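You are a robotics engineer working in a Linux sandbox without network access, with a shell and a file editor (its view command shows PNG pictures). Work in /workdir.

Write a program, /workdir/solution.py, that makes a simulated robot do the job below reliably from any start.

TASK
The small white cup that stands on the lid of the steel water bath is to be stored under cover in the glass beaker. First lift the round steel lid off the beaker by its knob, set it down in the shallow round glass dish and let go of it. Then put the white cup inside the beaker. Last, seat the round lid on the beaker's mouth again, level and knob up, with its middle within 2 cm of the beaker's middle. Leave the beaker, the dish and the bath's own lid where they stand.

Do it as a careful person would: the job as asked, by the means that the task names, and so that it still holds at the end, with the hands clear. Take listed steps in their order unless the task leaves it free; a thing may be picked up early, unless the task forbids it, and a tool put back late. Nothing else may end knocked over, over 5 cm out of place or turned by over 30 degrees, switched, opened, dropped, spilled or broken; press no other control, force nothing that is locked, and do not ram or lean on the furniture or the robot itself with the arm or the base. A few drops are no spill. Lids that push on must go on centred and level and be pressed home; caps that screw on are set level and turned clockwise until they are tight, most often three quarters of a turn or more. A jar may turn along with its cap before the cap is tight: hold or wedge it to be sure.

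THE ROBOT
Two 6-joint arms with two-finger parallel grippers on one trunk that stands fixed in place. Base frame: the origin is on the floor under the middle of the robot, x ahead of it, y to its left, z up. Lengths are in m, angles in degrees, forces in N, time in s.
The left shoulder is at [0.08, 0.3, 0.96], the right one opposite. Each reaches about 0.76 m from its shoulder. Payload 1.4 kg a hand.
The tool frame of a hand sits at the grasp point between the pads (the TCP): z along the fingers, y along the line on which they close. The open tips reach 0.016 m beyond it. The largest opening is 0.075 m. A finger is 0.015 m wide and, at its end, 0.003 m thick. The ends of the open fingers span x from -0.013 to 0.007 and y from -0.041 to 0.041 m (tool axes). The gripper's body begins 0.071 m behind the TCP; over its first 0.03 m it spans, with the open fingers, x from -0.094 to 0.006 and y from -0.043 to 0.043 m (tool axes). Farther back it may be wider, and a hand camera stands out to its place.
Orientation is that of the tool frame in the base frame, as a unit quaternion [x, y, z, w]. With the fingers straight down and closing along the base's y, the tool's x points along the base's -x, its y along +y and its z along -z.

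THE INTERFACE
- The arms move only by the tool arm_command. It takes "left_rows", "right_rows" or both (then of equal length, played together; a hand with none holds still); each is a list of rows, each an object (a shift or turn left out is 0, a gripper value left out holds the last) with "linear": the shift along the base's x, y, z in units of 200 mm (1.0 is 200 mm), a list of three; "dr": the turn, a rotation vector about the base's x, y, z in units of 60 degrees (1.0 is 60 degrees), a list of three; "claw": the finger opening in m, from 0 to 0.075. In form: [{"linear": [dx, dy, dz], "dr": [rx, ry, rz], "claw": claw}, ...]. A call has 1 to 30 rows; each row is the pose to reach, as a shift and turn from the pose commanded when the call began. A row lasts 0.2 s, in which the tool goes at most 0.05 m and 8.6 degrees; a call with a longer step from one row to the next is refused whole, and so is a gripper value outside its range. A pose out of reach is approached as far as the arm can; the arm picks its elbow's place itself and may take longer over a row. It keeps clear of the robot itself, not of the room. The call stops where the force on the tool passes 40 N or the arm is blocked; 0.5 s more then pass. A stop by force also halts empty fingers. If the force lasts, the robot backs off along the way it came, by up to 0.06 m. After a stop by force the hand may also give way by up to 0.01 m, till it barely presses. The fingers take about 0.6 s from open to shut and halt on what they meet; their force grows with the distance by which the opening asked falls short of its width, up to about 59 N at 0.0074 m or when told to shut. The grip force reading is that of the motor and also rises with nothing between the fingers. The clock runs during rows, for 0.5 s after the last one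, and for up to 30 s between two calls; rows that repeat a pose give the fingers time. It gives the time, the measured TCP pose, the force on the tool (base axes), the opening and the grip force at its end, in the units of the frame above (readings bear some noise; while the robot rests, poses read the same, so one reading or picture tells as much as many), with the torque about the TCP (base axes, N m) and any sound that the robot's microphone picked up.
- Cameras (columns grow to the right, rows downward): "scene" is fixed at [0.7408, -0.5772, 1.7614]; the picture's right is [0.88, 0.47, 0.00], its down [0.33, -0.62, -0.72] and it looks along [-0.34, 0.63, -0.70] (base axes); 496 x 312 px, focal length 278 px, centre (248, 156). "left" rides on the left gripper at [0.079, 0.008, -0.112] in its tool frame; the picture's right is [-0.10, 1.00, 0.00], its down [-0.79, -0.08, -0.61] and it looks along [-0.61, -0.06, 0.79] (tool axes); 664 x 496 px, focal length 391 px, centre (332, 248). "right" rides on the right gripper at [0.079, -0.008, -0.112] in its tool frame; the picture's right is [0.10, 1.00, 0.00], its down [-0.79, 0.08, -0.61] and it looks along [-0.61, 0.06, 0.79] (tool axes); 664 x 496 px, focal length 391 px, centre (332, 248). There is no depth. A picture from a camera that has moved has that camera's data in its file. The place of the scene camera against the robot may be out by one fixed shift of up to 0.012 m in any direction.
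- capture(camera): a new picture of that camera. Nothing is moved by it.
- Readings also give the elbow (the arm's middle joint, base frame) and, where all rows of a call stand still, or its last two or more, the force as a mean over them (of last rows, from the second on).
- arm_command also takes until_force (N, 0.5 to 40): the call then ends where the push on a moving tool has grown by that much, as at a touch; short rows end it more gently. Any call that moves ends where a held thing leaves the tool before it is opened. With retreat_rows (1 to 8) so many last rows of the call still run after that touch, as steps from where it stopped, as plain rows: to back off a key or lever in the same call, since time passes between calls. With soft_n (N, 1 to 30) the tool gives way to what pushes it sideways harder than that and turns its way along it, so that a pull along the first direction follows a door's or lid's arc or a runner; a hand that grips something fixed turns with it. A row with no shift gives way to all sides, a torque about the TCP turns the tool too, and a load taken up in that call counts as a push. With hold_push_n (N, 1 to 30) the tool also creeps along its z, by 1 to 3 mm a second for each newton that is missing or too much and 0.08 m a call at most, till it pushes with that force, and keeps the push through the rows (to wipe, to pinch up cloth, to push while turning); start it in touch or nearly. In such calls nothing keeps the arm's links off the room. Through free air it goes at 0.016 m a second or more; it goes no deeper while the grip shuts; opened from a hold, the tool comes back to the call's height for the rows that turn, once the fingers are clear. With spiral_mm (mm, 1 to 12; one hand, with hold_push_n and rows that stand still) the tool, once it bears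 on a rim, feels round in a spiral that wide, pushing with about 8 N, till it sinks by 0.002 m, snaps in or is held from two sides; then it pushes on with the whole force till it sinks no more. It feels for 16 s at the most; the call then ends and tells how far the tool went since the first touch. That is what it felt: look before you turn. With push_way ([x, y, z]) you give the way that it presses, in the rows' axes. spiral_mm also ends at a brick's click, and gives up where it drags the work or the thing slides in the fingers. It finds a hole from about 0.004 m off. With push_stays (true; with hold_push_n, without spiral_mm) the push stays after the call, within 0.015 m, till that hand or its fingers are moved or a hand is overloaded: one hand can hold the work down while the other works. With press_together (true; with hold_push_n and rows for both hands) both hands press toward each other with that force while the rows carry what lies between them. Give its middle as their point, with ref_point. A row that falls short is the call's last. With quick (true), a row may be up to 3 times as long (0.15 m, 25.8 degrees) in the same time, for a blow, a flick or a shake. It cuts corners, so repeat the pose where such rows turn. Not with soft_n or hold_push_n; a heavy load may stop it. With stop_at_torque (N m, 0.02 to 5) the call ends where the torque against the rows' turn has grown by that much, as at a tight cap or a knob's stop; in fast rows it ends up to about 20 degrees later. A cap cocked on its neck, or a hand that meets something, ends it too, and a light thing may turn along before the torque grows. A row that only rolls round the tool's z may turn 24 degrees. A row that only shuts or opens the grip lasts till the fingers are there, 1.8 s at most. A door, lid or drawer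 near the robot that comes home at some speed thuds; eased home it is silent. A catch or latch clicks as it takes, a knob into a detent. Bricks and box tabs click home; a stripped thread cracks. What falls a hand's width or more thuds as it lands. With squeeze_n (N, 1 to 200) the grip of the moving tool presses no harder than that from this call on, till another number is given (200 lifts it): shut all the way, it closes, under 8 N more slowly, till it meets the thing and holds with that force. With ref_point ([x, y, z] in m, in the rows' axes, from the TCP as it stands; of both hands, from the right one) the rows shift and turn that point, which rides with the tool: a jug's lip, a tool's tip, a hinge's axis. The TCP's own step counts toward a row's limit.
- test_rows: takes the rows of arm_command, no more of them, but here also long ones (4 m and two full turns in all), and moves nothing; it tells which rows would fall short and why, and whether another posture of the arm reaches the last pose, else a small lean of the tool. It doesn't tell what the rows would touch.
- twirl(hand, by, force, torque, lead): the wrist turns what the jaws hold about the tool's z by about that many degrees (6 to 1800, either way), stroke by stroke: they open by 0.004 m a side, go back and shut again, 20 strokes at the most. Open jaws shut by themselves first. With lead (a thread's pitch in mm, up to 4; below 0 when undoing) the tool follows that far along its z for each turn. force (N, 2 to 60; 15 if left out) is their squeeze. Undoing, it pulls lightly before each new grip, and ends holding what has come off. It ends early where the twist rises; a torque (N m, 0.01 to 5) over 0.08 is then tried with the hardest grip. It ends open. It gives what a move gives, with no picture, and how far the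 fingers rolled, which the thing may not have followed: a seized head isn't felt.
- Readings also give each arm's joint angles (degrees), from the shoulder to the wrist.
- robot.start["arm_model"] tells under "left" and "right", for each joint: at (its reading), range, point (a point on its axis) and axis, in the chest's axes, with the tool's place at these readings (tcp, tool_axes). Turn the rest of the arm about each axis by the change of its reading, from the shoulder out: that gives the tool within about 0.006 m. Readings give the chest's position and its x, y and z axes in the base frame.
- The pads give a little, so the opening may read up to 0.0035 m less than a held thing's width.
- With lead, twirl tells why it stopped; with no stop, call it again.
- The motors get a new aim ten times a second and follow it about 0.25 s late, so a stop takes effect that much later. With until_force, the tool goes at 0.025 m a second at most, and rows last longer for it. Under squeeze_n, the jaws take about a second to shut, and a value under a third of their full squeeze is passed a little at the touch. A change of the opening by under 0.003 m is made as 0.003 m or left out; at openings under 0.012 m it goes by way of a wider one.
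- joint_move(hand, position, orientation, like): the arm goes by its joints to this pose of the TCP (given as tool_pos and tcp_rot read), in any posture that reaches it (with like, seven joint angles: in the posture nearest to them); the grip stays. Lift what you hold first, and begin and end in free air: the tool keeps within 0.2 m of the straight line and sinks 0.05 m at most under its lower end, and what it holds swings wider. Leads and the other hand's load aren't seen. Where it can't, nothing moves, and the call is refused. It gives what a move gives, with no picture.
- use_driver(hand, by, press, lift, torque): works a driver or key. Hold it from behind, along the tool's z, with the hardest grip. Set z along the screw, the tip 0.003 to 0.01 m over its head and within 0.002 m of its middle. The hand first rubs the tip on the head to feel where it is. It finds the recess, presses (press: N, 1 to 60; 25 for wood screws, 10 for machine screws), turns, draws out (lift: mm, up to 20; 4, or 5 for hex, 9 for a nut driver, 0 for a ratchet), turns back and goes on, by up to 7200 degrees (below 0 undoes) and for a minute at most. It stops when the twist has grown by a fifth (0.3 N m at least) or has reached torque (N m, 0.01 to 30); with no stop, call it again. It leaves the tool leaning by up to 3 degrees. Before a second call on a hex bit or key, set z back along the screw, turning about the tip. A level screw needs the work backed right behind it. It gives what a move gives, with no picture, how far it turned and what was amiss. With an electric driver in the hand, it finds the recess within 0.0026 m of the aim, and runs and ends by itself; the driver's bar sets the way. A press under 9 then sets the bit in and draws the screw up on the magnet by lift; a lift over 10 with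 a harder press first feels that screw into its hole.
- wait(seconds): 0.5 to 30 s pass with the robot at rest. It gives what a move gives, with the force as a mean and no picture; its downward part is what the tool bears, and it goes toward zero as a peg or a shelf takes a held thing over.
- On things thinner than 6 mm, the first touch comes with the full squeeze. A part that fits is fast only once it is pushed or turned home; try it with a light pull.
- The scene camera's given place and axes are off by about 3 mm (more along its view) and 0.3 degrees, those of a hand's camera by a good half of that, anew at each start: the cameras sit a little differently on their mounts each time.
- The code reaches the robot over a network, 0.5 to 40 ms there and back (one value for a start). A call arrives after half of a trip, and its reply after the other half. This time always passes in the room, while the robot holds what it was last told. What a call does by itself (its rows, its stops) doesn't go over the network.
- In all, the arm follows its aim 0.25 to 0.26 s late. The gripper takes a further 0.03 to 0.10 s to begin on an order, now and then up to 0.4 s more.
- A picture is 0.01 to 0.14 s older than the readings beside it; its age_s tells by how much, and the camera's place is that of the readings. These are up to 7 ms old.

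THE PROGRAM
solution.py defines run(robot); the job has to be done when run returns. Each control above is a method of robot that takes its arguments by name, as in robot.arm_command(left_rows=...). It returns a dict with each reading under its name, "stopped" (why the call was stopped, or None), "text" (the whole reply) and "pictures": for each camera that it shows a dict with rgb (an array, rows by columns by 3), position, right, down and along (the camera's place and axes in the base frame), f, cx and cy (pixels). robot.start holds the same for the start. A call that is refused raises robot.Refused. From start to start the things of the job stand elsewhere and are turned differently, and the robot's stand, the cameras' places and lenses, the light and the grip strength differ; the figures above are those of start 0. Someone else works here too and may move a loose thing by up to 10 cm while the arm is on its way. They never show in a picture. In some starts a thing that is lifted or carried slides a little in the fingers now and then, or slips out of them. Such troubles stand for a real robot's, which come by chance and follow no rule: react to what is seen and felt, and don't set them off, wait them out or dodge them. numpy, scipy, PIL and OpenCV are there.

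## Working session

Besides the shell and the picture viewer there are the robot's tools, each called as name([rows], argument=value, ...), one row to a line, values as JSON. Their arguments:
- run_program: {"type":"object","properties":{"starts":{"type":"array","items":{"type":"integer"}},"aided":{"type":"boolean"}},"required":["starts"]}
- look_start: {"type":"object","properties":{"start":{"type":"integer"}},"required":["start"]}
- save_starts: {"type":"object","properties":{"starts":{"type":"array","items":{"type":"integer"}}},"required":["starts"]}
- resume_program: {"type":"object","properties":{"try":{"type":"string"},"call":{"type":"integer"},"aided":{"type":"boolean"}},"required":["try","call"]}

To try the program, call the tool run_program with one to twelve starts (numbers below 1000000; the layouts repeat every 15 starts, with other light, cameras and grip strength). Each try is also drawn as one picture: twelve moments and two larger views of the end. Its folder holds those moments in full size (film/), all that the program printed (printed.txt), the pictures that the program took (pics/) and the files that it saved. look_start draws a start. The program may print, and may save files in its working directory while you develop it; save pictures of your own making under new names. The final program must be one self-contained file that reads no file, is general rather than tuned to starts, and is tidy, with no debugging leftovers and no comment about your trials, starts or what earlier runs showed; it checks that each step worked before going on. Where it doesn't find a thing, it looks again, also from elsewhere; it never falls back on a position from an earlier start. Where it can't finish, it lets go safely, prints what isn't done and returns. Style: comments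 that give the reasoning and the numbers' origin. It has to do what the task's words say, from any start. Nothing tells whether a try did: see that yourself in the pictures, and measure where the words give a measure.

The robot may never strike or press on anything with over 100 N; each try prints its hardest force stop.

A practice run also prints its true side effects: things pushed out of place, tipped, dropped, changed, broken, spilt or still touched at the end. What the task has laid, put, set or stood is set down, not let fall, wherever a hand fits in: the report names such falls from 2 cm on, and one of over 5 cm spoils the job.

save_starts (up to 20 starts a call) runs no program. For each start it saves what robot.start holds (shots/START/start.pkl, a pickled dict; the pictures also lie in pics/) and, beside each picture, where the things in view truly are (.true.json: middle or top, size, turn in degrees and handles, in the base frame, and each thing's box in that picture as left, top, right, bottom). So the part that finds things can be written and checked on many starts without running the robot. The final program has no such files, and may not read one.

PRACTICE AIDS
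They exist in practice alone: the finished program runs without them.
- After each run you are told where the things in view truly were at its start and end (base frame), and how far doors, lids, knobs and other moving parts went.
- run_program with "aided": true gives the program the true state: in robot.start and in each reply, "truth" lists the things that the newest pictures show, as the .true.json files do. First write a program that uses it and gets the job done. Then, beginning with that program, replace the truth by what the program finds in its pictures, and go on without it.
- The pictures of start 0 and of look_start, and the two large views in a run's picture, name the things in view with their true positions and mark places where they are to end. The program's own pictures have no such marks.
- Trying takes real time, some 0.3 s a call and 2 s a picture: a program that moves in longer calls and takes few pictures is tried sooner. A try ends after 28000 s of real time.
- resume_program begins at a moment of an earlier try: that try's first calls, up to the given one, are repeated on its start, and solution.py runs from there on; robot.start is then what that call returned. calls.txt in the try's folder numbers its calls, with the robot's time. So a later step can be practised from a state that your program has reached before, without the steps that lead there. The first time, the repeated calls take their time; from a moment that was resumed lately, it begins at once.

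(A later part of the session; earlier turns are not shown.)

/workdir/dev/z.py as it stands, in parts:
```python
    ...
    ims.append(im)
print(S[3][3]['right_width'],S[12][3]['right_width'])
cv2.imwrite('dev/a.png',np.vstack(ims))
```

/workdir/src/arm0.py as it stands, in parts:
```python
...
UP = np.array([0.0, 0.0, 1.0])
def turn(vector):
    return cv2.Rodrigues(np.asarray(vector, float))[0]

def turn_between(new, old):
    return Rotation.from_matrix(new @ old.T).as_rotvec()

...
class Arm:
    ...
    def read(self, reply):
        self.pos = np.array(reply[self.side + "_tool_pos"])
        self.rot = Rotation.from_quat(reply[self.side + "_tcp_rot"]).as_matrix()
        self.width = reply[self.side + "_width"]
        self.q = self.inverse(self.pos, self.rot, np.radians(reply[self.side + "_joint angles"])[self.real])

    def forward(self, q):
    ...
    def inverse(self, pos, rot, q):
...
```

```bash
cd /workdir; cat > dev/fitplay.py <<'E'
import pickle,numpy as np,sys
sys.path.insert(0,'.')
np.set_printoptions(precision=2,suppress=True,linewidth=220,floatmode='fixed',sign=' ')
exec(open('src/arm0.py').read())
from scipy.optimize import least_squares
class R: start=pickle.load(open('/workdir/shots/2/start.pkl','rb'))
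a=Arm(R,'right')
def fit(QC,QM,tag):
    Js=[a.forward(q)[2] for q in QM]; W=np.array([1e3]*3+[57.3/0.25]*3)
    def res(x):
        play=np.radians(x); s=np.zeros(6); out=[]
        for i in range(1,len(QC)):
            s=np.clip(s+QC[i]-QC[i-1],-play,play); out.append(W*(Js[i]@(QC[i]-QM[i]-s)))
        out=np.array(out)[1:]; return (out-out.mean(0))
    r=least_squares(lambda x:np.r_[res(x).ravel(),(x-0.3)*1.0],[0.2,0.7,0.35,0.35,0.25,0.25],bounds=(0,2))
    print(tag,r.x,'rms',res(r.x).std(0))
for st in (0,1,2):
    L=pickle.load(open(f'runs/006_start{st}/log.pkl','rb'))
    for b in range(3):
        B=L[b*12:b*12+12]; QC=[B[0][1][0]+B[0][1][3]]; QM=[B[0][1][0]]
        for play,(q0,q,qm,s0,s1),E in B: QC.append(QC[-1]+q+s1-q0-s0); QM.append(qm)
        fit(QC,QM,f'{st} {b}')
L=pickle.load(open('runs/007_start2/log.pkl','rb'))[1:]
fit([l[1] for l in L],[l[2] for l in L],'007')
E
python dev/fitplay.py
```

```text
0 0 [ 0.11  0.51  0.30  0.17  0.12  0.23] rms [ 0.71  0.31  1.01  0.27  0.68  0.46]
0 1 [ 0.11  0.70  0.38  0.36  0.11  0.29] rms [ 0.64  0.43  0.95  0.56  0.40  0.42]
0 2 [ 0.15  0.62  0.08  0.24  0.11  0.30] rms [ 0.75  0.62  1.60  0.56  0.84  0.41]
1 0 [ 0.21  0.39  0.32  0.34  0.30  0.29] rms [ 0.67  0.44  0.79  0.57  0.87  0.41]
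1 1 [ 0.20  0.59  0.32  0.37  0.15  0.28] rms [ 0.50  0.49  0.81  0.53  0.62  0.33]
1 2 [ 0.22  0.75  0.50  0.48  0.31  0.24] rms [ 0.78  0.36  1.24  0.50  0.81  0.61]
2 0 [ 0.22  0.65  0.36  0.30  0.25  0.24] rms [ 0.93  0.41  1.46  0.51  0.80  0.55]
2 1 [ 0.20  0.89  0.34  0.48  0.19  0.20] rms [ 0.62  0.55  1.96  0.35  0.65  0.31]
2 2 [ 0.18  0.71  0.25  0.35  0.18  0.20] rms [ 0.50  0.55  1.06  0.44  0.49  0.57]
007 [ 0.21  0.61  0.21  0.19  0.23  0.22] rms [ 0.75  0.48  1.50  0.58  1.05  0.62]
```

```bash
cd /workdir; cat > dev/fitplay2.py <<'E'
import pickle,numpy as np,sys
np.set_printoptions(precision=2,suppress=True,linewidth=220,floatmode='fixed',sign=' ')
exec(open('src/arm0.py').read())
from scipy.optimize import least_squares
for run in ['005_start1','005_start4','005_start7','005_start10','005_start13','004_start0']:
  L=pickle.load(open(f'runs/{run}/log.pkl','rb'))
  class R: start=L[0][1]
  for h in ('right','left'):
    a=Arm(R,h); p,r=a.pos.copy(),a.rot.copy(); q=a.q; QC=[];QM=[];path=[]
    for tag,rep in L[1:]:
        if 'cmd' not in rep or rep['cmd'][0]!=h: continue
        if rep['stopped'] or 'short' in rep['text']: break
        qs=[]
        for row in rep['cmd'][1]:
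            pp=p+np.array(row['linear'])*0.2; rr=turn(np.radians(np.array(row['dr'])*60))@r; q=a.inverse(pp,rr,q); qs.append(q)
        p,r=pp,rr; a.read(rep); QC.append(qs); QM.append(a.q)
        if run[:3]=='004' and len(QM)>9: break
    if len(QM)<6: print(run,h,len(QM)); continue
    Js=[a.forward(q)[2] for q in QM]; W=np.array([1e3]*3+[57.3/0.25]*3)
    def res(x):
        play=np.radians(x[:6]); s=np.zeros(6); out=[]; prev=QC[0][0]
        for i in range(len(QC)):
            for q in QC[i]: s=np.clip(s+q-prev,-play,play); prev=q
            out.append(W*(Js[i]@(prev-QM[i]-s-np.radians(x[6:]))))
        return np.array(out)[1:]
    x0=np.array([0.2,0.6,0.3,0.3,0.2,0.25]+[0]*6)
    r_=least_squares(lambda x:np.r_[res(x).ravel(),(x-x0)*2.0],x0)
    print(run,h,len(QM),r_.x[:6],'sag',r_.x[6:],'rms',res(r_.x).std(0))
E
python dev/fitplay2.py
```

```text
005_start1 right 11 [ 0.15  0.42  0.39  0.37  0.16  0.25] sag [ 0.05 -0.15  0.09 -0.18  0.01  0.13] rms [ 0.32  1.21  0.84  0.66  0.75  0.92]
005_start1 left 8 [ 0.16  0.28  0.19  0.47  0.24  0.14] sag [ 0.10 -0.12  0.17 -0.20  0.02 -0.01] rms [ 1.07  0.88  0.69  0.29  0.66  0.75]
005_start4 right 11 [ 0.22  0.37  0.14  0.48  0.31  0.23] sag [-0.02 -0.23  0.18  0.01 -0.02  0.08] rms [ 1.04  1.24  1.35  0.39  0.83  0.71]
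005_start4 left 14 [ 0.08  0.26  0.28  0.34  0.20  0.17] sag [-0.18 -0.07  0.18 -0.20 -0.28 -0.15] rms [ 1.07  0.82  1.62  0.47  0.83  0.49]
005_start7 right 0
005_start7 left 8 [ 0.13  0.46  0.09  0.22  0.10  0.29] sag [-0.05 -0.50  0.53 -0.34 -0.14 -0.08] rms [ 1.75  0.68  1.73  0.27  1.48  0.56]
005_start10 right 11 [ 0.24  0.47  0.35  0.34  0.28  0.26] sag [ 0.02 -0.11  0.12 -0.15  0.18 -0.06] rms [ 1.05  1.02  0.97  0.62  0.76  0.41]
005_start10 left 8 [ 0.09  0.36  0.16  0.27  0.12  0.13] sag [-0.00 -0.02 -0.15 -0.02  0.08  0.07] rms [ 0.63  0.44  0.68  0.37  0.99  0.39]
005_start13 right 11 [ 0.14  0.34  0.25  0.39  0.14  0.09] sag [ 0.03  0.05 -0.15  0.09  0.10 -0.08] rms [ 0.70  0.58  0.95  0.50  0.69  0.42]
005_start13 left 14 [ 0.10  0.48  0.29  0.40  0.20  0.25] sag [ 0.05 -0.00 -0.13  0.05  0.07  0.02] rms [ 1.31  0.77  1.78  1.22  2.30  0.58]
004_start0 right 0
004_start0 left 0
```

```bash
cd /workdir; cat > src/vis0.py <<'E'
# finger corner points in the right hand's tool frame: x, outward from the pad, z
FINGER = np.array([[0.007, 0, 0.016], [0.007, 0.003, 0.016], [-0.004, 0, 0.014], [0.006, 0.010, -0.012],
                   [0.008, 0.026, -0.056], [0.008, 0.026, -0.066], [-0.062, 0, -0.045], [0.008, 0, -0.066]])
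PLATE = np.array([[0.0, 0.029, -0.044], [0.008, 0.036, -0.062]])

class View:
    def __init__(self, picture, origin, axes, pos, rot, width, mirror):
        self.rgb = picture["rgb"]
        self.grey = cv2.cvtColor(picture["rgb"], cv2.COLOR_RGB2GRAY)
        self.f, self.middle = picture["f"], np.array([picture["cx"], picture["cy"]]) - 0.5
        self.origin, self.axes, self.pos, self.rot, self.width, self.mirror = origin, axes, pos, rot, width, mirror
        hidden = np.zeros(self.grey.shape, np.uint8)
        for sign in (1, -1):
            corners = np.vstack([FINGER, PLATE]) if sign == -mirror else FINGER
            corners = (corners + [0, width / 2, 0]) * [1, sign, 1]
            pixels = self.project(pos + corners @ rot.T)
            cv2.fillConvexPoly(hidden, cv2.convexHull(pixels.astype(np.int32)), 1)
        hidden[365:] = 1
        self.free = (1 - cv2.dilate(hidden, np.ones((9, 9), np.uint8))).astype(np.float32)
        self.cache = {}

    def project(self, points):
        local = (points - self.origin) @ self.axes
        return local[..., :2] / np.maximum(local[..., 2:], 1e-3) * self.f + self.middle

    def rays(self, pixels):
        flat = (pixels - self.middle) / self.f
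        return np.concatenate([flat, np.ones_like(flat[..., :1])], -1) @ self.axes.T

    def lines(self):
        found = cv2.createLineSegmentDetector().detect(self.grey)[0]
        ends = found.reshape(-1, 2, 2).astype(float)
        length = np.linalg.norm(ends[:, 0] - ends[:, 1], axis=1)
        u, v = ends.mean(1).astype(int).T
        keep = (length > 18) & (self.free[v, u] > 0)
        rays = self.rays(ends[keep])
        normals = np.cross(rays[:, 0], rays[:, 1])
        return normals / np.linalg.norm(normals, axis=1, keepdims=True), np.minimum(length[keep], 120)

def square_up(views, wide=True, prior=8.0):
    """Turn of the hand (tool axes) that best aligns the straight edges with the base axes."""
    normals, rots, lengths = [], [], []
    for view in views:
        n, l = view.lines()
        normals.append(n @ view.rot); lengths.append(l); rots.append(np.repeat(view.rot[None], len(l), 0))
    normals, rots, lengths = np.vstack(normals), np.vstack(rots), np.hstack(lengths)
    best = np.eye(3)
    if wide:
        steps = np.radians(np.arange(-8, 8.1))
        grid = np.stack(np.meshgrid(steps, steps, steps), -1).reshape(-1, 3)
        turns = Rotation.from_rotvec(grid).as_matrix()
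        miss = np.abs(turns.reshape(-1, 9) @ np.einsum("nai,nj->naij", rots, normals).reshape(-1, 9).T)
        miss = miss.reshape(len(turns), -1, 3).min(2)
        best = turns[np.argmax(np.exp(-(miss / 0.012) ** 2 / 2) @ lengths)]
    for spread in (0.012, 0.01, 0.008, 0.006, 0.005, 0.005):
        turned = normals @ best.T
        along = np.einsum("nai,ni->na", rots, turned)
        axis = np.abs(along).argmin(1)
        rows = np.arange(len(axis))
        miss, slope = along[rows, axis], np.cross(turned, rots[rows, axis])
        weight = (lengths / 30 / 0.007) ** 2 * np.exp(-(miss / spread) ** 2 / 2)
        stiff = np.radians(prior) ** -2
        info = slope.T @ (slope * weight[:, None]) + stiff * np.eye(3)
        best = turn(-np.linalg.solve(info, slope.T @ (weight * miss) + stiff * turn_between(best, np.eye(3)))) @ best
    return best, np.degrees(np.sqrt(np.diag(np.linalg.inv(info))))
E
cat > dev/vt.py <<'E'
import pickle,sys,glob
import numpy as np
np.set_printoptions(precision=2,suppress=True,linewidth=220,floatmode='fixed',sign=' ')
exec(open('src/arm0.py').read()); exec(open('src/vis0.py').read())
def load(run):
    L=pickle.load(open(f'runs/{run}/log.pkl','rb')); last={}; out=[]; truth={}
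    for i,(tag,rep) in enumerate(L):
        last.update(rep)
        for t in rep.get('truth') or []: truth[t['name']]=t
        for c,p in (rep.get('pictures') or {}).items():
            if c!='scene': out.append(dict(i=i,tag=tag,h=c,pic=p,st=dict(last),truth=dict(truth)))
    return out
def tool(s): return np.array(s['st'][s['h']+'_tool_pos']),Rotation.from_quat(s['st'][s['h']+'_tcp_rot']).as_matrix()
def mount(s):
    p,R=tool(s); pic=s['pic']; A=Rotation.from_matrix(np.array([pic['right'],pic['down'],pic['along']]).T).as_matrix()
    return R.T@(np.array(pic['position'])-p),R.T@A
def mkview(s,m,delta=np.eye(3),shift=np.zeros(3)):
    p,R=tool(s); R=R@delta
    return View(s['pic'],p+R@(m[0]+shift),R@m[1],p,R,s['st'][s['h']+'_width'],1 if s['h']=='right' else -1)
RUNS=['005_start1','005_start4','005_start7','005_start10','005_start13','004_start0']
E
cat > dev/t1.py <<'E'
exec(open('dev/vt.py').read())
ims=[]
for run in RUNS:
    S=load(run)
    for h in ('right','left'):
        T=[s for s in S if s['h']==h]; m=mount(T[0]); V=[mkview(s,m) for s in T[1:]]
        if run==RUNS[0]:
            for v in (V[0],V[3],V[5]): ims.append((v.rgb*(0.6+0.4*v.free[...,None])+(1-v.free[...,None])*[60,0,0]).clip(0,255)[::-1,::-1,::-1].astype(np.uint8))
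        D,sd=square_up(V); print(run,h,'all',np.degrees(turn_between(D,np.eye(3))),sd)
        D3,sd=square_up(V[:3]); print('    first3',np.degrees(turn_between(D3,D)),sd)
        o=[]
        for s in T[1:11]:
            d,sd=square_up([mkview(s,m,D)],False,1.0); o.append(np.degrees(turn_between(d,np.eye(3))))
        print('    ',' '.join(str(np.round(x,1).tolist()).replace(' ','') for x in o))
cv2.imwrite('dev/a.png',np.vstack([np.hstack(ims[:3]),np.hstack(ims[3:])]))
E
time python dev/t1.py
```

```text
005_start1 right all [-0.33 -3.05 -2.51] [ 0.03  0.03  0.02]
    first3 [ 0.11 -0.26  0.03] [ 0.05  0.05  0.04]
     [0.4,-0.4,0.3] [-0.1,-0.2,-0.0] [0.4,-0.1,-0.1] [0.0,-0.2,-0.0] [-0.1,0.2,0.0] [0.1,0.1,-0.0] [0.8,0.2,-0.6] [-0.4,-0.1,0.7] [-0.1,-0.2,-0.2] [-0.1,0.0,0.4]
005_start1 left all [ 0.02  1.23 -2.01] [ 0.03  0.03  0.02]
    first3 [ 0.02  0.35 -0.00] [ 0.04  0.06  0.02]
     [-0.3,0.3,0.1] [0.1,0.2,-0.2] [-0.1,0.5,-0.1] [-0.3,0.7,-0.2] [-0.1,0.4,-0.0] [0.2,0.2,-0.4] [-0.1,0.4,1.0] [-0.5,0.3,0.9] [0.1,0.1,0.4] [3.4,-0.8,1.8]
005_start4 right all [ 0.13  1.18  1.03] [ 0.03  0.03  0.02]
    first3 [ 0.03 -0.15  0.19] [ 0.06  0.06  0.05]
     [-0.8,-0.1,0.5] [-0.4,-0.2,0.0] [0.1,-0.0,0.0] [-0.0,-0.2,-0.1] [-0.1,0.1,-0.1] [0.0,0.2,-0.1] [-0.4,0.0,0.1] [0.4,-0.2,-0.0] [-0.2,-0.2,-0.0] [-0.7,-0.0,-0.0]
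005_start4 left all [-0.00 -0.34 -1.38] [ 0.03  0.03  0.02]
    first3 [ 0.28  1.56 -0.16] [ 0.05  0.08  0.03]
     [-0.2,1.2,0.8] [0.5,1.6,-0.2] [0.0,1.6,-0.2] [-0.3,1.8,-0.2] [-0.2,1.7,-0.0] [0.0,1.2,-0.3] [-0.4,0.4,1.2] [-0.2,0.9,1.2] [-0.7,1.7,1.3] [0.2,0.2,0.5]
005_start7 right all [-0.31  0.97 -1.06] [ 0.03  0.03  0.02]
    first3 [ 0.60 -0.19 -0.04] [ 0.06  0.06  0.03]
     [-0.1,-0.1,0.2] [0.3,-0.4,0.1] [0.7,-0.2,-0.2] [-0.1,0.0,-0.1] [-0.1,0.2,-0.2] [-0.1,0.0,-0.0] [0.1,-0.2,0.5] [0.3,0.4,-0.2] [-0.4,0.0,-0.0] [0.4,0.3,0.3]
005_start7 left all [-0.35  4.86  2.62] [ 0.03  0.03  0.01]
    first3 [-0.24 -0.27 -0.00] [ 0.04  0.07  0.02]
     [0.4,-0.4,-1.3] [-0.3,-0.1,0.1] [-0.0,-0.4,-0.1] [0.1,-0.1,-0.2] [0.2,-0.3,-0.3] [0.9,-0.1,-1.2] [-0.0,-0.1,0.2] [-0.4,-0.1,0.6] [-0.1,0.1,-1.3] [2.6,-1.7,2.4]
005_start10 right all [ 1.33  1.12 -3.03] [ 0.03  0.03  0.02]
    first3 [ 0.07 -0.04  0.08] [ 0.05  0.06  0.03]
     [-0.7,0.0,-0.0] [-0.2,-0.1,0.2] [0.2,-0.1,0.1] [-0.2,-0.0,-0.3] [-0.3,0.3,-0.1] [-0.4,0.5,-0.0] [-0.2,0.2,0.4] [0.2,-0.1,-0.1] [0.2,0.0,-0.1] [-0.3,0.1,0.1]
005_start10 left all [-1.31 -2.46  1.39] [ 0.03  0.03  0.02]
    first3 [-0.00 -0.37 -0.06] [ 0.04  0.05  0.03]
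     [0.3,-0.5,-0.2] [0.1,-0.3,0.1] [-0.0,-0.2,0.0] [-0.1,-0.0,-0.0] [0.1,-0.0,0.0] [-0.1,0.1,0.5] [0.4,0.0,-0.7] [0.6,-0.1,-1.1] [-0.1,-0.3,0.2] [0.5,-0.1,-1.2]
005_start13 right all [ 2.79  1.74 -5.35] [ 0.03  0.03  0.02]
    first3 [-0.00 -0.08  0.22] [ 0.07  0.05  0.03]
     [-0.9,0.1,0.4] [-1.1,-0.1,0.8] [0.0,0.0,0.1] [-0.1,0.1,-0.1] [-0.2,0.2,-0.2] [-0.5,0.1,-0.1] [-0.9,0.9,0.5] [0.1,-0.4,-0.4] [-0.1,-0.2,-0.3] [-1.1,-0.2,0.0]
005_start13 left all [-0.84 -0.27 -2.15] [ 0.02  0.02  0.01]
    first3 [ 0.09  0.01  0.05] [ 0.04  0.06  0.03]
     [0.2,-0.4,0.2] [0.1,0.2,0.0] [0.0,0.2,0.0] [-0.1,0.1,-0.1] [-0.1,0.1,-0.1] [0.0,0.1,0.0] [0.1,-0.1,0.1] [0.4,-0.1,0.2] [-0.6,-0.0,0.5] [-0.1,-0.6,0.5]
004_start0 right all [ 1.36  0.00  2.17] [ 0.03  0.02  0.03]
    first3 [-0.03  0.08 -0.04] [ 0.05  0.06  0.06]
     [0.1,0.1,0.1] [-0.2,0.2,-0.1] [-0.2,0.3,-0.3] [-0.2,0.3,-0.3] [-0.2,0.4,-0.3] [0.1,-0.1,0.0] [-0.1,-0.1,-0.1] [0.7,-0.5,1.0] [0.1,-0.2,0.3] [0.2,-0.2,0.5]
004_start0 left all [ 0.62  1.30 -4.78] [ 0.03  0.03  0.02]
    first3 [-0.02 -0.04 -0.04] [ 0.04  0.04  0.02]
     [0.1,-0.2,-0.0] [-0.2,-0.0,-0.1] [-0.1,-0.1,-0.0] [-0.2,0.1,0.1] [-0.3,-0.0,-0.0] [0.1,0.1,0.0] [0.2,-0.1,0.0]
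real	2m13.783s
user	0m29.166s
sys	2m22.148s
```

View /workdir/dev/a.png

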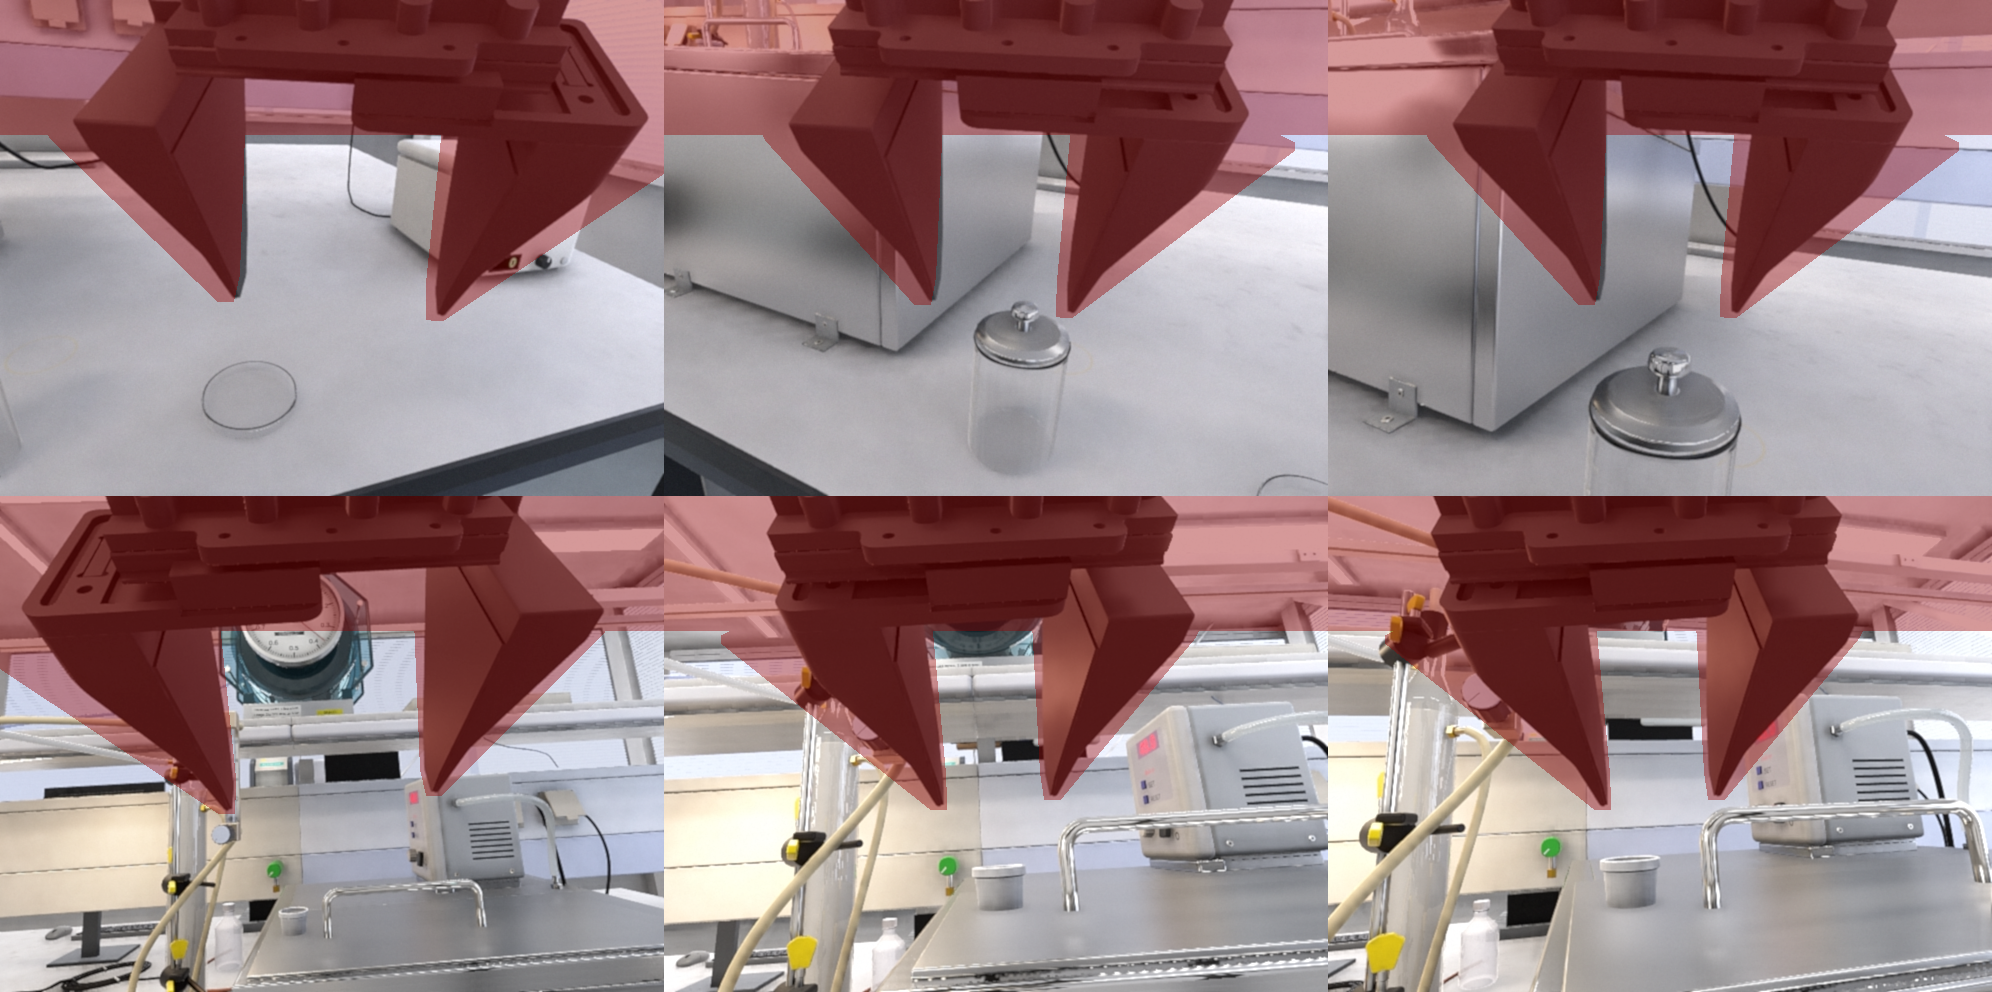

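```bash
cd /workdir; python - <<'E'
exec(open('dev/vt.py').read())
S=load('005_start7'); T=[s for s in S if s['h']=='right']
ims=[]
for s in (T[2],T[-1]):
    print(s['st']['right_width'])
    im=s['pic']['rgb'][170:300,150:520,::-1]; im=cv2.resize(((im/255.)**0.6*255).astype(np.uint8),None,fx=5,fy=5,interpolation=cv2.INTER_CUBIC)
    for u in range(150,520,10): cv2.line(im,((u-150)*5,0),((u-150)*5,8),(0,0,255),1); (u%50==0) and cv2.putText(im,str(u),((u-150)*5,24),0,0.5,(0,0,255),1)
    for v in range(170,300,10): cv2.line(im,(0,(v-170)*5),(8,(v-170)*5),(0,0,255),1); cv2.putText(im,str(v),(10,(v-170)*5+5),0,0.4,(0,0,255),1)
    ims.append(im)
cv2.imwrite('dev/a.png',np.vstack(ims))
E
```

```text
0.075
0.05
```

View /workdir/dev/a.png

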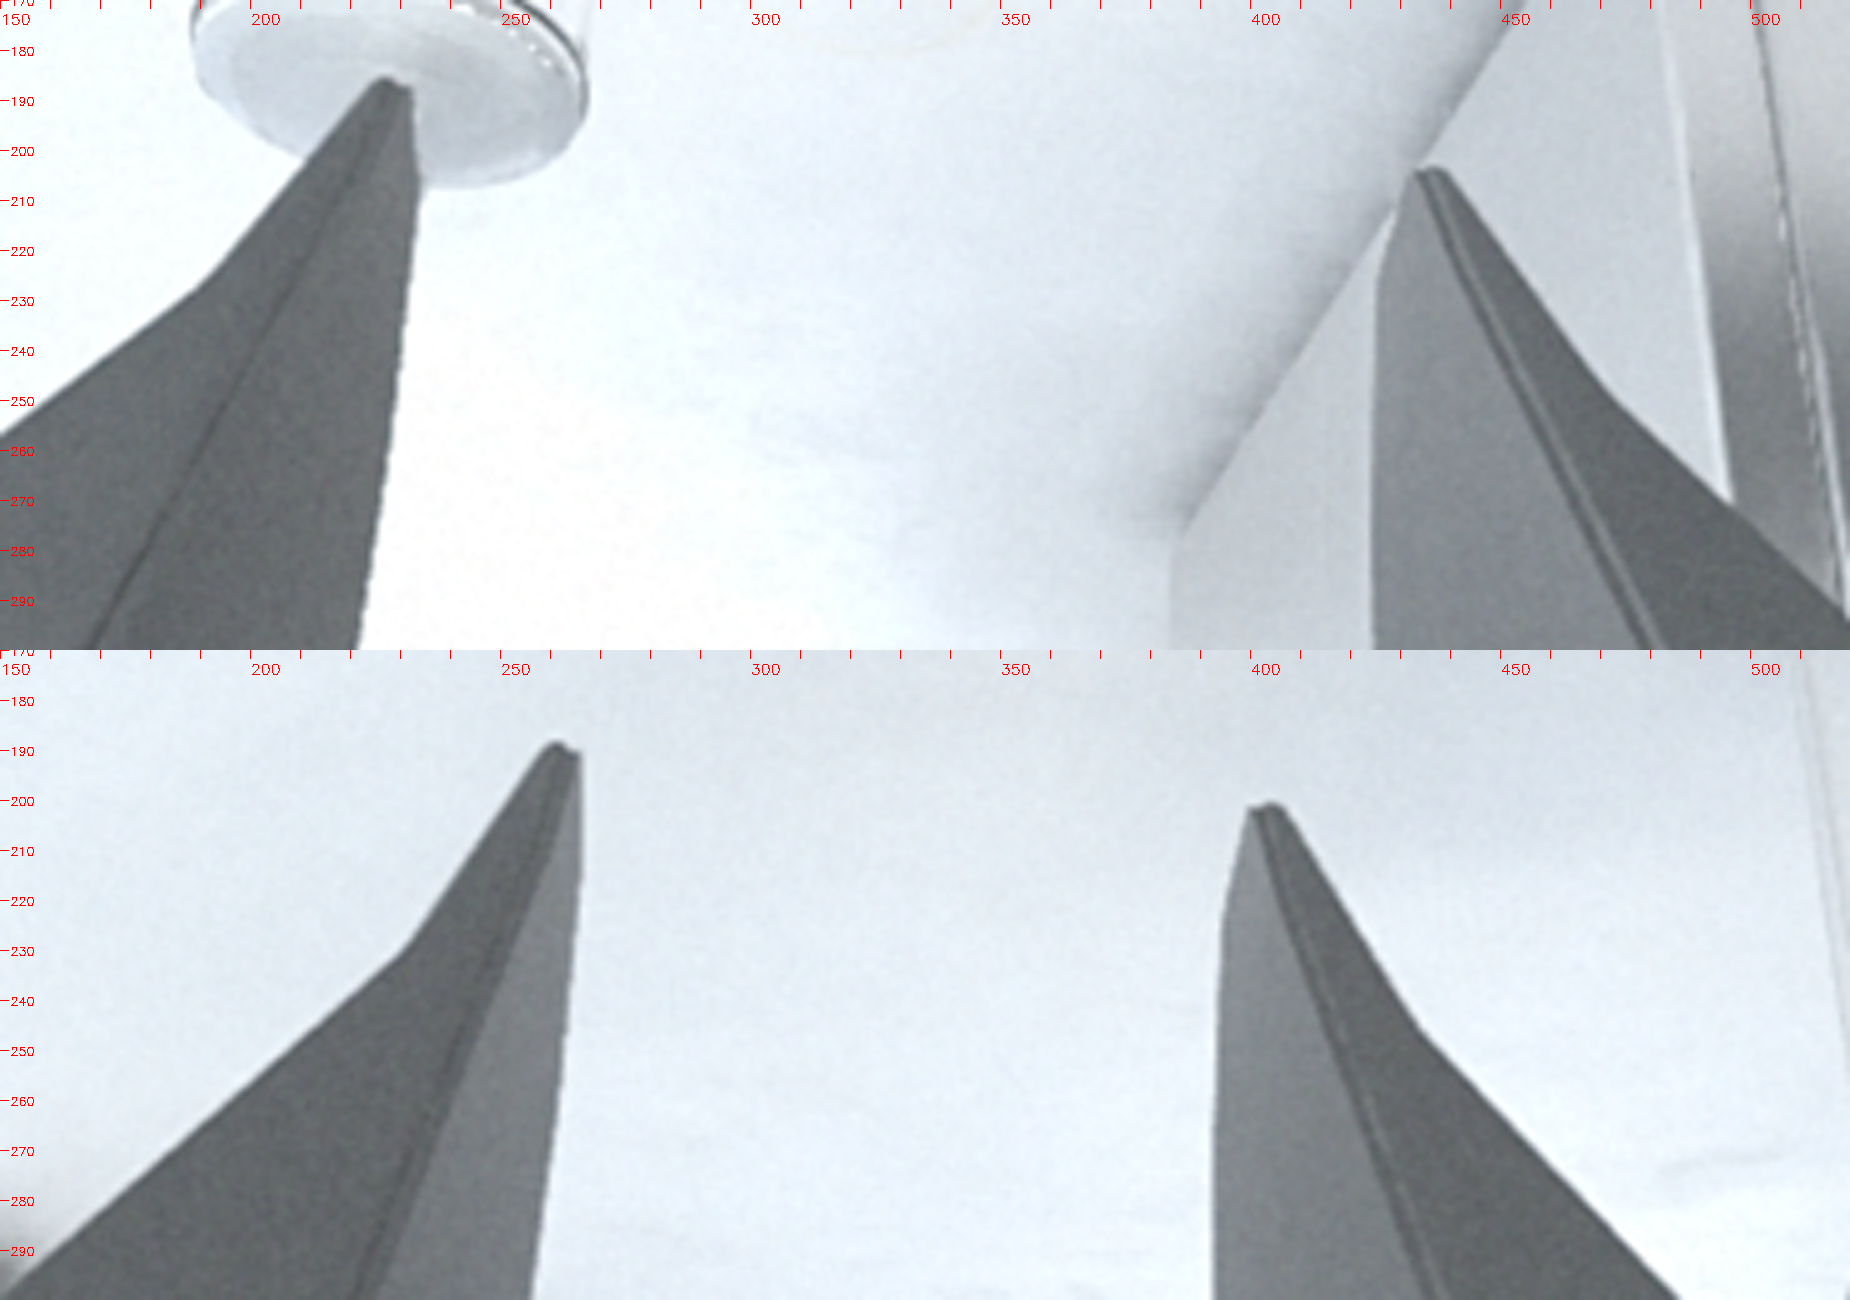

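```bash
cd /workdir; cat > dev/t2.py <<'E'
exec(open('dev/vt.py').read())
from scipy.optimize import least_squares
# per-finger polylines (x,out,z): shoulder-ward, knee, tip outer, tip inner, back bend, back far
P0=np.array([[7,15,-30],[6,8.7,-10],[6,2.7,15.5],[6,0,15.5],[-8,0,9],[-30,0,-18]])*1e-3
groups=[]
for run in RUNS:
    S=load(run)
    for h in ('right','left'):
        T=[s for s in S if s['h']==h]; m=mount(T[0]); seen={}
        for s in T[1:]:
            w=round(s['st'][h+'_width'],3)
            if w<0.035: continue
            seen.setdefault(w,[]).append(s['pic']['rgb'].mean(2).astype(np.float32))
        ims={w:cv2.GaussianBlur(np.median(v,0).astype(np.float32),(0,0),0.8) for w,v in seen.items() if len(v)>=3 or w==0.075}
        groups.append(dict(run=run,h=h,m=m,ims=ims,f=T[0]['pic']['f']))
    del S
def pts(P,w,sign,mir):
    Q=(P[0 if sign==mir else 1]+[0,w/2,0])*[1,sign,1]; return Q
def pr(g,Q,x):
    l=(Q-g['m'][0]-x[:3])@(turn(x[3:])@g['m'][1]); return l[:,:2]/l[:,2:]*g['f']+[331.5,247.5]
P=np.array([P0,P0]); X=np.zeros((len(groups),6))
for rng in (12,6,3,2):
    obs=[]
    for gi,g in enumerate(groups):
        mir=1 if g['h']=='right' else -1
        for w,im in g['ims'].items():
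            for sign in (1,-1):
                uv=pr(g,pts(P,w,sign,mir),X[gi])
                for k in range(5):
                    a,b=uv[k],uv[k+1]; L=np.linalg.norm(b-a); t=(b-a)/L; n=np.array([-t[1],t[0]])*-sign
                    fs=np.linspace(0.15,0.85,8) if k!=2 else np.array([0.3,0.5])
                    c=a+fs[:,None]*(b-a); d=np.arange(-rng-1,rng+1.01,0.25)
                    sm=(c[:,None]+d[None,:,None]*n).astype(np.float32); v=cv2.remap(im,sm[...,0],sm[...,1],cv2.INTER_CUBIC)
                    gr=v[:,4:]-v[:,:-4]; j=gr.argmax(1); e=c+d[j+2][:,None]*n; ok=gr.max(1)>8
                    if ok.any(): obs.append((gi,w,sign,mir,k,e[ok]))
    def res(z):
        P=z[:36].reshape(2,6,3); X=z[36:].reshape(-1,6); out=[]; C={}
        for gi,w,sign,mir,k,e in obs:
            key=(gi,w,sign)
            if key not in C: C[key]=pr(groups[gi],pts(P,w,sign,mir),X[gi])
            uv=C[key]; t=uv[k+1]-uv[k]; t=t/np.linalg.norm(t); out.append(((e-uv[k])@[-t[1],t[0]])/0.4)
        return np.r_[np.concatenate(out),(X[:,:3]/0.0015).ravel(),(X[:,3:]/0.003).ravel(),((P-P0)/0.005).ravel(),((P[0]-P[1])[1:]/0.0002).ravel(),P[:,3:5,1].ravel()/0.0002,(P[:,0,2]+0.03)/1e-4,(P[:,5,2]+0.018)/1e-4,(P[:,2,[0,2]]-P[:,3,[0,2]]).ravel()/3e-4]
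    r=least_squares(res,np.r_[P.ravel(),X.ravel()],loss='soft_l1',x_scale=1e-3,max_nfev=8); P=r.x[:36].reshape(2,6,3); X=r.x[36:].reshape(-1,6)
    print(rng,np.median(np.abs(r.fun))*0.4,flush=True)
print(P*1e3)
for g,x in zip(groups,X): print(g['run'],g['h'],list(g['ims']),x[:3]*1e3,np.degrees(x[3:]),(g['m'][0]+x[:3])*1e3)
E
time python dev/t2.py
```

```text
12 1.164199501138685
6 0.8268304762945224
3 0.4540018859419422
2 0.35510914849700587
[[[ 12.08  18.33 -30.00]
  [  7.15   2.13 -11.00]
  [  5.75   1.76  12.77]
  [  5.91   3.15  13.06]
  [ -7.89  -2.76  11.04]
  [-30.63  -2.30 -18.00]]

 [[  9.30  16.42 -30.00]
  [  7.65   6.55 -10.86]
  [  5.59  -3.20  12.91]
  [  5.82   4.18  13.04]
  [ -7.80  -5.04  11.28]
  [-30.64  -2.29 -18.00]]]
005_start1 right [0.075, 0.05] [-3.20 -1.70 -0.09] [ 0.02 -0.02  0.01] [  74.75  -10.07 -111.93]
005_start1 left [0.075, 0.04] [ 0.22 -0.51 -0.11] [ 0.03 -0.03 -0.05] [  79.81    6.45 -112.69]
005_start4 right [0.075, 0.05] [ 0.57  0.22  2.99] [-0.01  0.01  0.03] [  78.73   -7.16 -108.55]
005_start4 left [0.075, 0.04] [-3.82 -1.77  0.68] [-0.02  0.05  0.03] [  74.21    4.63 -111.95]
005_start7 right [0.075, 0.05] [-0.36  0.92 -2.53] [-0.05 -0.02  0.04] [  79.34   -5.74 -114.10]
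005_start7 left [0.075, 0.04] [-1.76  0.15  2.43] [-0.02 -0.01  0.02] [  76.04    8.50 -110.18]
005_start10 right [0.075, 0.05] [ 0.21 -3.24  1.97] [ 0.04  0.01  0.01] [  78.80  -11.62 -110.11]
005_start10 left [0.075, 0.04] [-0.89 -0.15 -3.60] [-0.07 -0.04  0.07] [  78.77    6.92 -116.21]
005_start13 right [0.075, 0.05] [ 0.93 -1.72  2.67] [ 0.04  0.04 -0.02] [  79.01  -10.39 -108.70]
005_start13 left [0.075, 0.04] [ 1.14 -0.36 -2.75] [ 0.06 -0.04 -0.09] [  81.30    6.46 -115.74]
004_start0 right [0.05, 0.045] [-0.49  0.18  2.44] [-0.00  0.01  0.00] [  79.51   -7.42 -109.21]
004_start0 left [0.042] [ 0.13  0.81 -0.15] [-0.02  0.02 -0.00] [  78.83    9.73 -112.79]
real	0m28.945s
user	0m21.196s
sys	0m8.760s
```

```bash
cd /workdir; sed -i 's/n=np.array(\[-t\[1\],t\[0\]\])\*-sign/n=np.array([-t[1],t[0]])*sign/' dev/t2.py; sed -i 's/for rng in (12,6,3,2)/for rng in (12,6,4,3,2,2)/' dev/t2.py; time python dev/t2.py
```

```text
12 0.43741333934986193
6 0.18706230949914762
4 0.15310270063325146
3 0.16325769591333703
2 0.1777235601256375
2 0.16781013528800878
[[[  6.87  14.80 -30.00]
  [  6.53   7.43 -11.73]
  [  6.23   2.73  16.35]
  [  5.41   0.10  16.26]
  [ -7.57  -0.02  14.62]
  [-33.73   0.86 -18.00]]

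 [[  6.85  14.80 -30.00]
  [  6.47   7.51 -11.73]
  [  6.20   2.65  16.41]
  [  5.43   0.10  16.33]
  [ -7.73  -0.04  14.55]
  [-33.73   0.90 -18.00]]]
005_start1 right [0.075, 0.05] [ 1.26  3.02 -3.33] [-0.07 -0.01  0.06] [  79.21   -5.35 -115.16]
005_start1 left [0.075, 0.04] [-0.42  0.49 -0.98] [-0.06 -0.10 -0.01] [  79.16    7.45 -113.55]
005_start4 right [0.075, 0.05] [-0.71 -0.50  1.32] [ 0.05  0.02  0.04] [  77.45   -7.89 -110.21]
005_start4 left [0.075, 0.04] [-2.21  0.91  2.08] [ 0.04  0.01 -0.06] [  75.82    7.31 -110.54]
005_start7 right [0.075, 0.05] [ 0.13 -1.03 -0.45] [ 0.04 -0.03  0.04] [  79.83   -7.69 -112.03]
005_start7 left [0.075, 0.04] [ 1.80 -1.54 -0.15] [ 0.21  0.01 -0.20] [  79.60    6.81 -112.77]
005_start10 right [0.075, 0.05] [ 2.44  1.05 -1.88] [ 0.02  0.05  0.01] [  81.03   -7.33 -113.96]
005_start10 left [0.075, 0.04] [-0.64  1.63 -1.02] [-0.14 -0.04  0.07] [  79.02    8.70 -113.63]
005_start13 right [0.075, 0.05] [ 2.35  1.32 -3.02] [ 0.16  0.06  0.05] [  80.43   -7.35 -114.39]
005_start13 left [0.075, 0.04] [-0.39  0.76  1.29] [ 0.04  0.02 -0.04] [  79.77    7.57 -111.69]
004_start0 right [0.05, 0.045] [-4.28  0.42  2.89] [ 0.03 -0.00 -0.02] [  75.72   -7.19 -108.77]
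004_start0 left [0.042] [ 0.36 -1.93  0.55] [ 0.12 -0.01 -0.13] [  79.06    6.99 -112.09]
real	0m42.115s
user	0m41.001s
sys	0m4.484s
```

```bash
cd /workdir; cat > src/vis1.py <<'E'
EDGE, RISE, FALL, DARK, LIGHT = range(5)

def arc(radius, height, first, last, kind, count, weight=1.0):
    """Points on a ring; angles from the side that faces the camera. RISE is brighter outside."""
    angle = np.radians(first + (last - first) * (np.arange(count) + 0.5) / count)
    c, s, zero = np.cos(angle), np.sin(angle), np.zeros(count)
    return np.c_[radius * c, radius * s, zero + height, -s, c, zero, zero + kind, zero + weight]

def line(start, end, kind, count, weight=1.0):
    start, end = np.array(start, float), np.array(end, float)
    points = start + ((np.arange(count) + 0.5) / count)[:, None] * (end - start)
    return np.c_[points, np.tile([*(end - start), kind, weight], (count, 1))]

def flanks(r0, h0, r1, h1, kind, count, weight=1.0, ahead=0.12):
    c = np.sqrt(1 - ahead ** 2)
    return np.vstack([line([r0 * ahead, r0 * c, h0], [r1 * ahead, r1 * c, h1], kind, count, weight),
                      line([r1 * ahead, -r1 * c, h1], [r0 * ahead, -r0 * c, h0], kind, count, weight)])

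def slopes(self, blur):
    if blur not in self.cache:
        smooth = cv2.GaussianBlur(self.grey.astype(np.float32), (0, 0), blur)
        parts = [cv2.Sobel(smooth, -1, dx, dy, ksize=3, scale=scale)
                 for dx, dy, scale in ((1, 0, blur / 8), (0, 1, blur / 8), (2, 0, blur ** 2 / 4), (1, 1, blur ** 2 / 4), (0, 2, blur ** 2 / 4))]
        self.cache[blur] = cv2.merge(parts + [self.free])
    return self.cache[blur]

def responses(self, outline, places, frames, blur, soft):
    """frames: (N,3,3) rows = model axes in base"""
    frames = (frames @ self.axes).astype(np.float32)
    outline = outline.astype(np.float32)
    points = outline[:, :3] @ frames + ((places - self.origin) @ self.axes).astype(np.float32)[:, None]
    ways = outline[:, 3:6] @ frames
    depth = np.maximum(points[..., 2], 1e-3)
    x, y = points[..., 0] / depth, points[..., 1] / depth
    tx, ty = ways[..., 0] - x * ways[..., 2], ways[..., 1] - y * ways[..., 2]
    size = np.sqrt(tx * tx + ty * ty) + 1e-9
    nx, ny = -ty / size, tx / size
    seen = cv2.remap(self.slopes(blur), x * np.float32(self.f) + np.float32(self.middle[0]), y * np.float32(self.f) + np.float32(self.middle[1]), cv2.INTER_LINEAR)
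    gx, gy, hxx, hxy, hyy, free = np.moveaxis(seen, -1, 0)
    across, along = gx * nx + gy * ny, np.abs(gy * nx - gx * ny)
    bend = hxx * nx * nx + 2 * hxy * nx * ny + hyy * ny * ny
    kind = outline[:, 6].astype(int)
    ridge = kind >= DARK
    signal = np.where(ridge, bend, np.where(kind == EDGE, np.abs(across), across)) * np.float32([1, 1, -1, 1, -1])[kind]
    clutter = np.where(ridge, np.abs(hxx + hyy - bend) + 0.5 * np.abs(across), along)
    return (signal - clutter) / (np.abs(signal) + clutter + soft), free

def facing(self, places, axis=UP):
    axis = np.broadcast_to(axis, places.shape)
    side = np.cross(axis, self.origin - places)
    side /= np.linalg.norm(side, axis=1, keepdims=True)
    return np.stack([np.cross(side, axis), side, axis], 1)

def match(self, outline, places, frames, blur, soft):
    scores = []
    weight = outline[:, 7] / outline[:, 7].sum()
    for i in range(0, len(places), 300):
        value, free = self.responses(outline, places[i:i + 300], frames[i:i + 300], blur, soft)
        scores.append((value * free) @ weight / np.maximum(free @ weight, 0.6))
    return np.concatenate(scores)
View.slopes, View.responses, View.facing, View.match = slopes, responses, facing, match

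CUBE = np.stack(np.meshgrid(*[[-1.0, 0.0, 1.0]] * 3), -1).reshape(-1, 3)

def climb(rate, start, steps, rounds=7):
    """Pattern search."""
    best = start
    scale = 1.0
    for _ in range(60):
        trials = best + scale * CUBE @ steps
        scores = rate(trials)
        top = np.argmax(scores)
        if scores[top] <= scores[13] + 1e-6:
            scale /= 2
            if scale < 0.1:
                break
        else:
            best = trials[top]
    return best, scores.max()

FINGER_EDGE = np.array([[6.9, 14.8, -30.0], [6.5, 7.5, -11.7], [6.2, 2.7, 16.3], [5.4, 0.1, 16.3], [-7.6, 0.0, 14.6], [-33.7, 0.9, -18.0]]) / 1000

def finger_outline(width):
    parts = []
    for sign in (1, -1):
        corners = (FINGER_EDGE + [0, width / 2, 0]) * [1, sign, 1]
        for a, b, count in zip(corners, corners[1:], (6, 12, 2, 6, 8)):
            parts.append(line(a, b, RISE if sign > 0 else FALL, count))
    return np.vstack(parts)

def camera_shift(views):
    """Shift of the camera (tool axes) that lays the finger model on the fingers."""
    def rater(blur):
        def rate(shifts):
            total = 0
            for view in views:
                outline = finger_outline(view.width)
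                value, _ = view.responses(outline, view.pos - shifts @ view.rot.T, np.broadcast_to(view.rot.T, (len(shifts), 3, 3)), blur, 15.0)
                total = total + value.mean(1)
            return total / len(views)
        return rate
    steps = np.arange(-0.006, 0.0061, 0.0015)
    grid = np.stack(np.meshgrid(steps, steps, steps), -1).reshape(-1, 3)
    best = grid[np.argmax(rater(2.0)(grid))]
    eye = views[0].axes.T @ views[0].rot
    best, _ = climb(rater(2.0), best, eye * [[0.0005], [0.0005], [0.001]])
    return climb(rater(1.0), best, eye * [[0.0002], [0.0002], [0.0006]])
E
cat >> dev/vt.py <<'E'
exec(open('src/vis1.py').read())
def prepared(run,h):
    T=[s for s in load(run) if s['h']==h]; m=mount(T[0]); T=T[1:]
    sh,sc=camera_shift([mkview(s,m) for s in T[:3]])
    D,_=square_up([mkview(s,m,shift=sh) for s in T[:3]])
    for s in T:
        d,_=square_up([mkview(s,m,D,sh)],False,0.7); s['v']=mkview(s,m,D@d,sh)
    return T,sh,sc
def overlay(v,outl,place,S=400,half=None,axis=UP,col=(0,0,255)):
    F=v.facing(place[None],axis)[0]; uv=v.project(place+outl[:,:3]@F); c=(uv.max(0)+uv.min(0))/2; half=half or (uv.max(0)-uv.min(0)).max()*0.65
    k=S/2/half; M=np.array([[-k,0,S/2+c[0]*k],[0,-k,S/2+c[1]*k]])
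    o=cv2.warpAffine(np.ascontiguousarray(v.rgb[...,::-1]),M,(S,S),flags=cv2.INTER_CUBIC)
    for p in uv@M[:,:2].T+M[:,2]: cv2.circle(o,(int(p[0]*16),int(p[1]*16)),20,col,-1,cv2.LINE_AA,4)
    return o
def sheet(ims,cols,f='dev/a.png'):
    ims=list(ims)
    while len(ims)%cols: ims.append(ims[0]*0)
    cv2.imwrite(f,np.vstack([np.hstack(ims[i:i+cols]) for i in range(0,len(ims),cols)]))
def label(im,t,row=0): cv2.putText(im,t,(3,14+15*row),0,0.45,(0,0,0),3); cv2.putText(im,t,(3,14+15*row),0,0.45,(0,255,255),1); return im
E
sed -i 's/^        miss = np.abs(turns.reshape.*$/        table = np.einsum("nai,nj->naij", rots, normals).reshape(-1, 9).T/; s/^        miss = miss.reshape(len(turns), -1, 3).min(2)$/        votes = [np.exp(-(np.abs(some.reshape(-1, 9) @ table).reshape(len(some), -1, 3).min(2) \/ 0.012) ** 2 \/ 2) @ lengths for some in np.array_split(turns, 289)]/; s/^        best = turns\[np.argmax(np.exp.*$/        best = turns[np.argmax(np.concatenate(votes))]/' src/vis0.py
cat > dev/t3.py <<'E'
exec(open('dev/vt.py').read())
import time
D={}
for run in RUNS:
    for h in ('right','left'):
        t=time.time(); T,sh,sc=prepared(run,h); print(run,h,sh*1e3,sc,time.time()-t,flush=True)
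        D[run,h]=[dict(tag=s['tag'],i=s['i'],truth=s['truth'],args=(s['pic'],s['v'].origin,s['v'].axes,s['v'].pos,s['v'].rot,s['v'].width,s['v'].mirror)) for s in T]
pickle.dump(D,open('dev/views.pkl','wb'))
E
time python dev/t3.py
```

```text
005_start1 right [ 1.13  3.07 -2.82] 0.5778632 0.616302490234375
005_start1 left [-0.73  0.60 -0.26] 0.5476326 0.8453507423400879
005_start4 right [-0.44 -0.70  1.03] 0.6366067 0.6180593967437744
005_start4 left [-2.19  0.97  2.51] 0.51464945 0.9175503253936768
005_start7 right [ 0.17 -1.23 -0.87] 0.5960006 0.7523586750030518
005_start7 left [ 1.75 -1.61 -0.09] 0.5974887 0.9513766765594482
005_start10 right [ 2.54  1.00 -1.60] 0.6284353 1.2800421714782715
005_start10 left [-0.60  1.80 -1.17] 0.5409249 1.309035301208496
005_start13 right [ 2.55  0.88 -3.05] 0.6062837 0.7156989574432373
005_start13 left [-0.18  0.74  1.17] 0.5405016 1.0105698108673096
004_start0 right [-4.43  0.40  3.34] 0.6163376 1.6280367374420166
004_start0 left [ 0.12 -1.99  1.43] 0.5985126 1.0555598735809326
real	0m15.580s
user	0m10.074s
sys	0m5.997s
```

```bash
cd /workdir; cat >> dev/vt.py <<'E'
def views():
    D=pickle.load(open('dev/views.pkl','rb'))
    for k,T in D.items():
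        for s in T: s['v']=View(*s['args'])
    return D
def foot(s,name):
    t=s['truth'][name]; return np.array([*t['centre'][:2],t['foot_top_z'][0]])
def refine(v,outl,seed,span=0.008,axis=UP):
    ray=seed-v.origin; d=np.linalg.norm(ray); ray/=d; px=d/v.f
    a=np.cross(ray,UP); a/=np.linalg.norm(a); B=np.array([a,np.cross(ray,a),ray]); size=np.abs(outl[:,:2]).max()
    def rater(blur,soft): return lambda P: v.match(outl,P,v.facing(P,axis),blur,soft)
    n=np.arange(-span,span,2*px); dz=2*px*d/size; m=np.arange(-span,span+1e-9,min(dz,span/2))
    G=np.stack(np.meshgrid(n,n,m),-1).reshape(-1,3)@B+seed
    best=G[np.argmax(rater(1.6,2.0)(G))]
    return climb(rater(1.1,3.0),best,B*[[px],[px],[dz/2]])
E
cat > dev/t4.py <<'E'
exec(open('dev/vt.py').read())
D=views()
LID=np.vstack([arc(0.034,0.003,90,270,EDGE,24),arc(0.0345,-0.001,-100,100,DARK,24),flanks(0.010,0.020,0.010,0.025,EDGE,3),arc(0.009,0.026,120,240,EDGE,6),flanks(0.0045,0.010,0.0045,0.015,EDGE,2)])
DISH=arc(0.0435,0.0135,0,360,DARK,48)
CUP=np.vstack([arc(0.0135,0.021,0,360,LIGHT,16),flanks(0.015,0.017,0.015,0.021,EDGE,2),flanks(0.0125,0.001,0.0135,0.016,EDGE,6),arc(0.0125,0,-70,70,EDGE,8),arc(0.015,0.0165,-70,70,RISE,8)])
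ims=[]
for (run,h),T in D.items():
    if run[:3]!='005': continue
    for name,outl,idx in ((('plug',LID,(3,5,6)),('petri dish',DISH,(9,))) if h=='right' else (('small white cup',CUP,(2,4)),)):
        for i in idx:
            s=T[i]; v=s['v']; f=foot(s,name); p,sc=refine(v,outl,f,0.012)
            ims.append(label(overlay(v,outl,p,330),f'{run[4:]} {i} {np.round((p-f)*1e3,1)} {sc:.2f}'))
o=[ims[i*6+j] for i in range(5) for j in range(6)]
sheet(o,6)
E
time python dev/t4.py
```

```text
real	0m12.992s
user	0m3.104s
sys	0m10.257s
```

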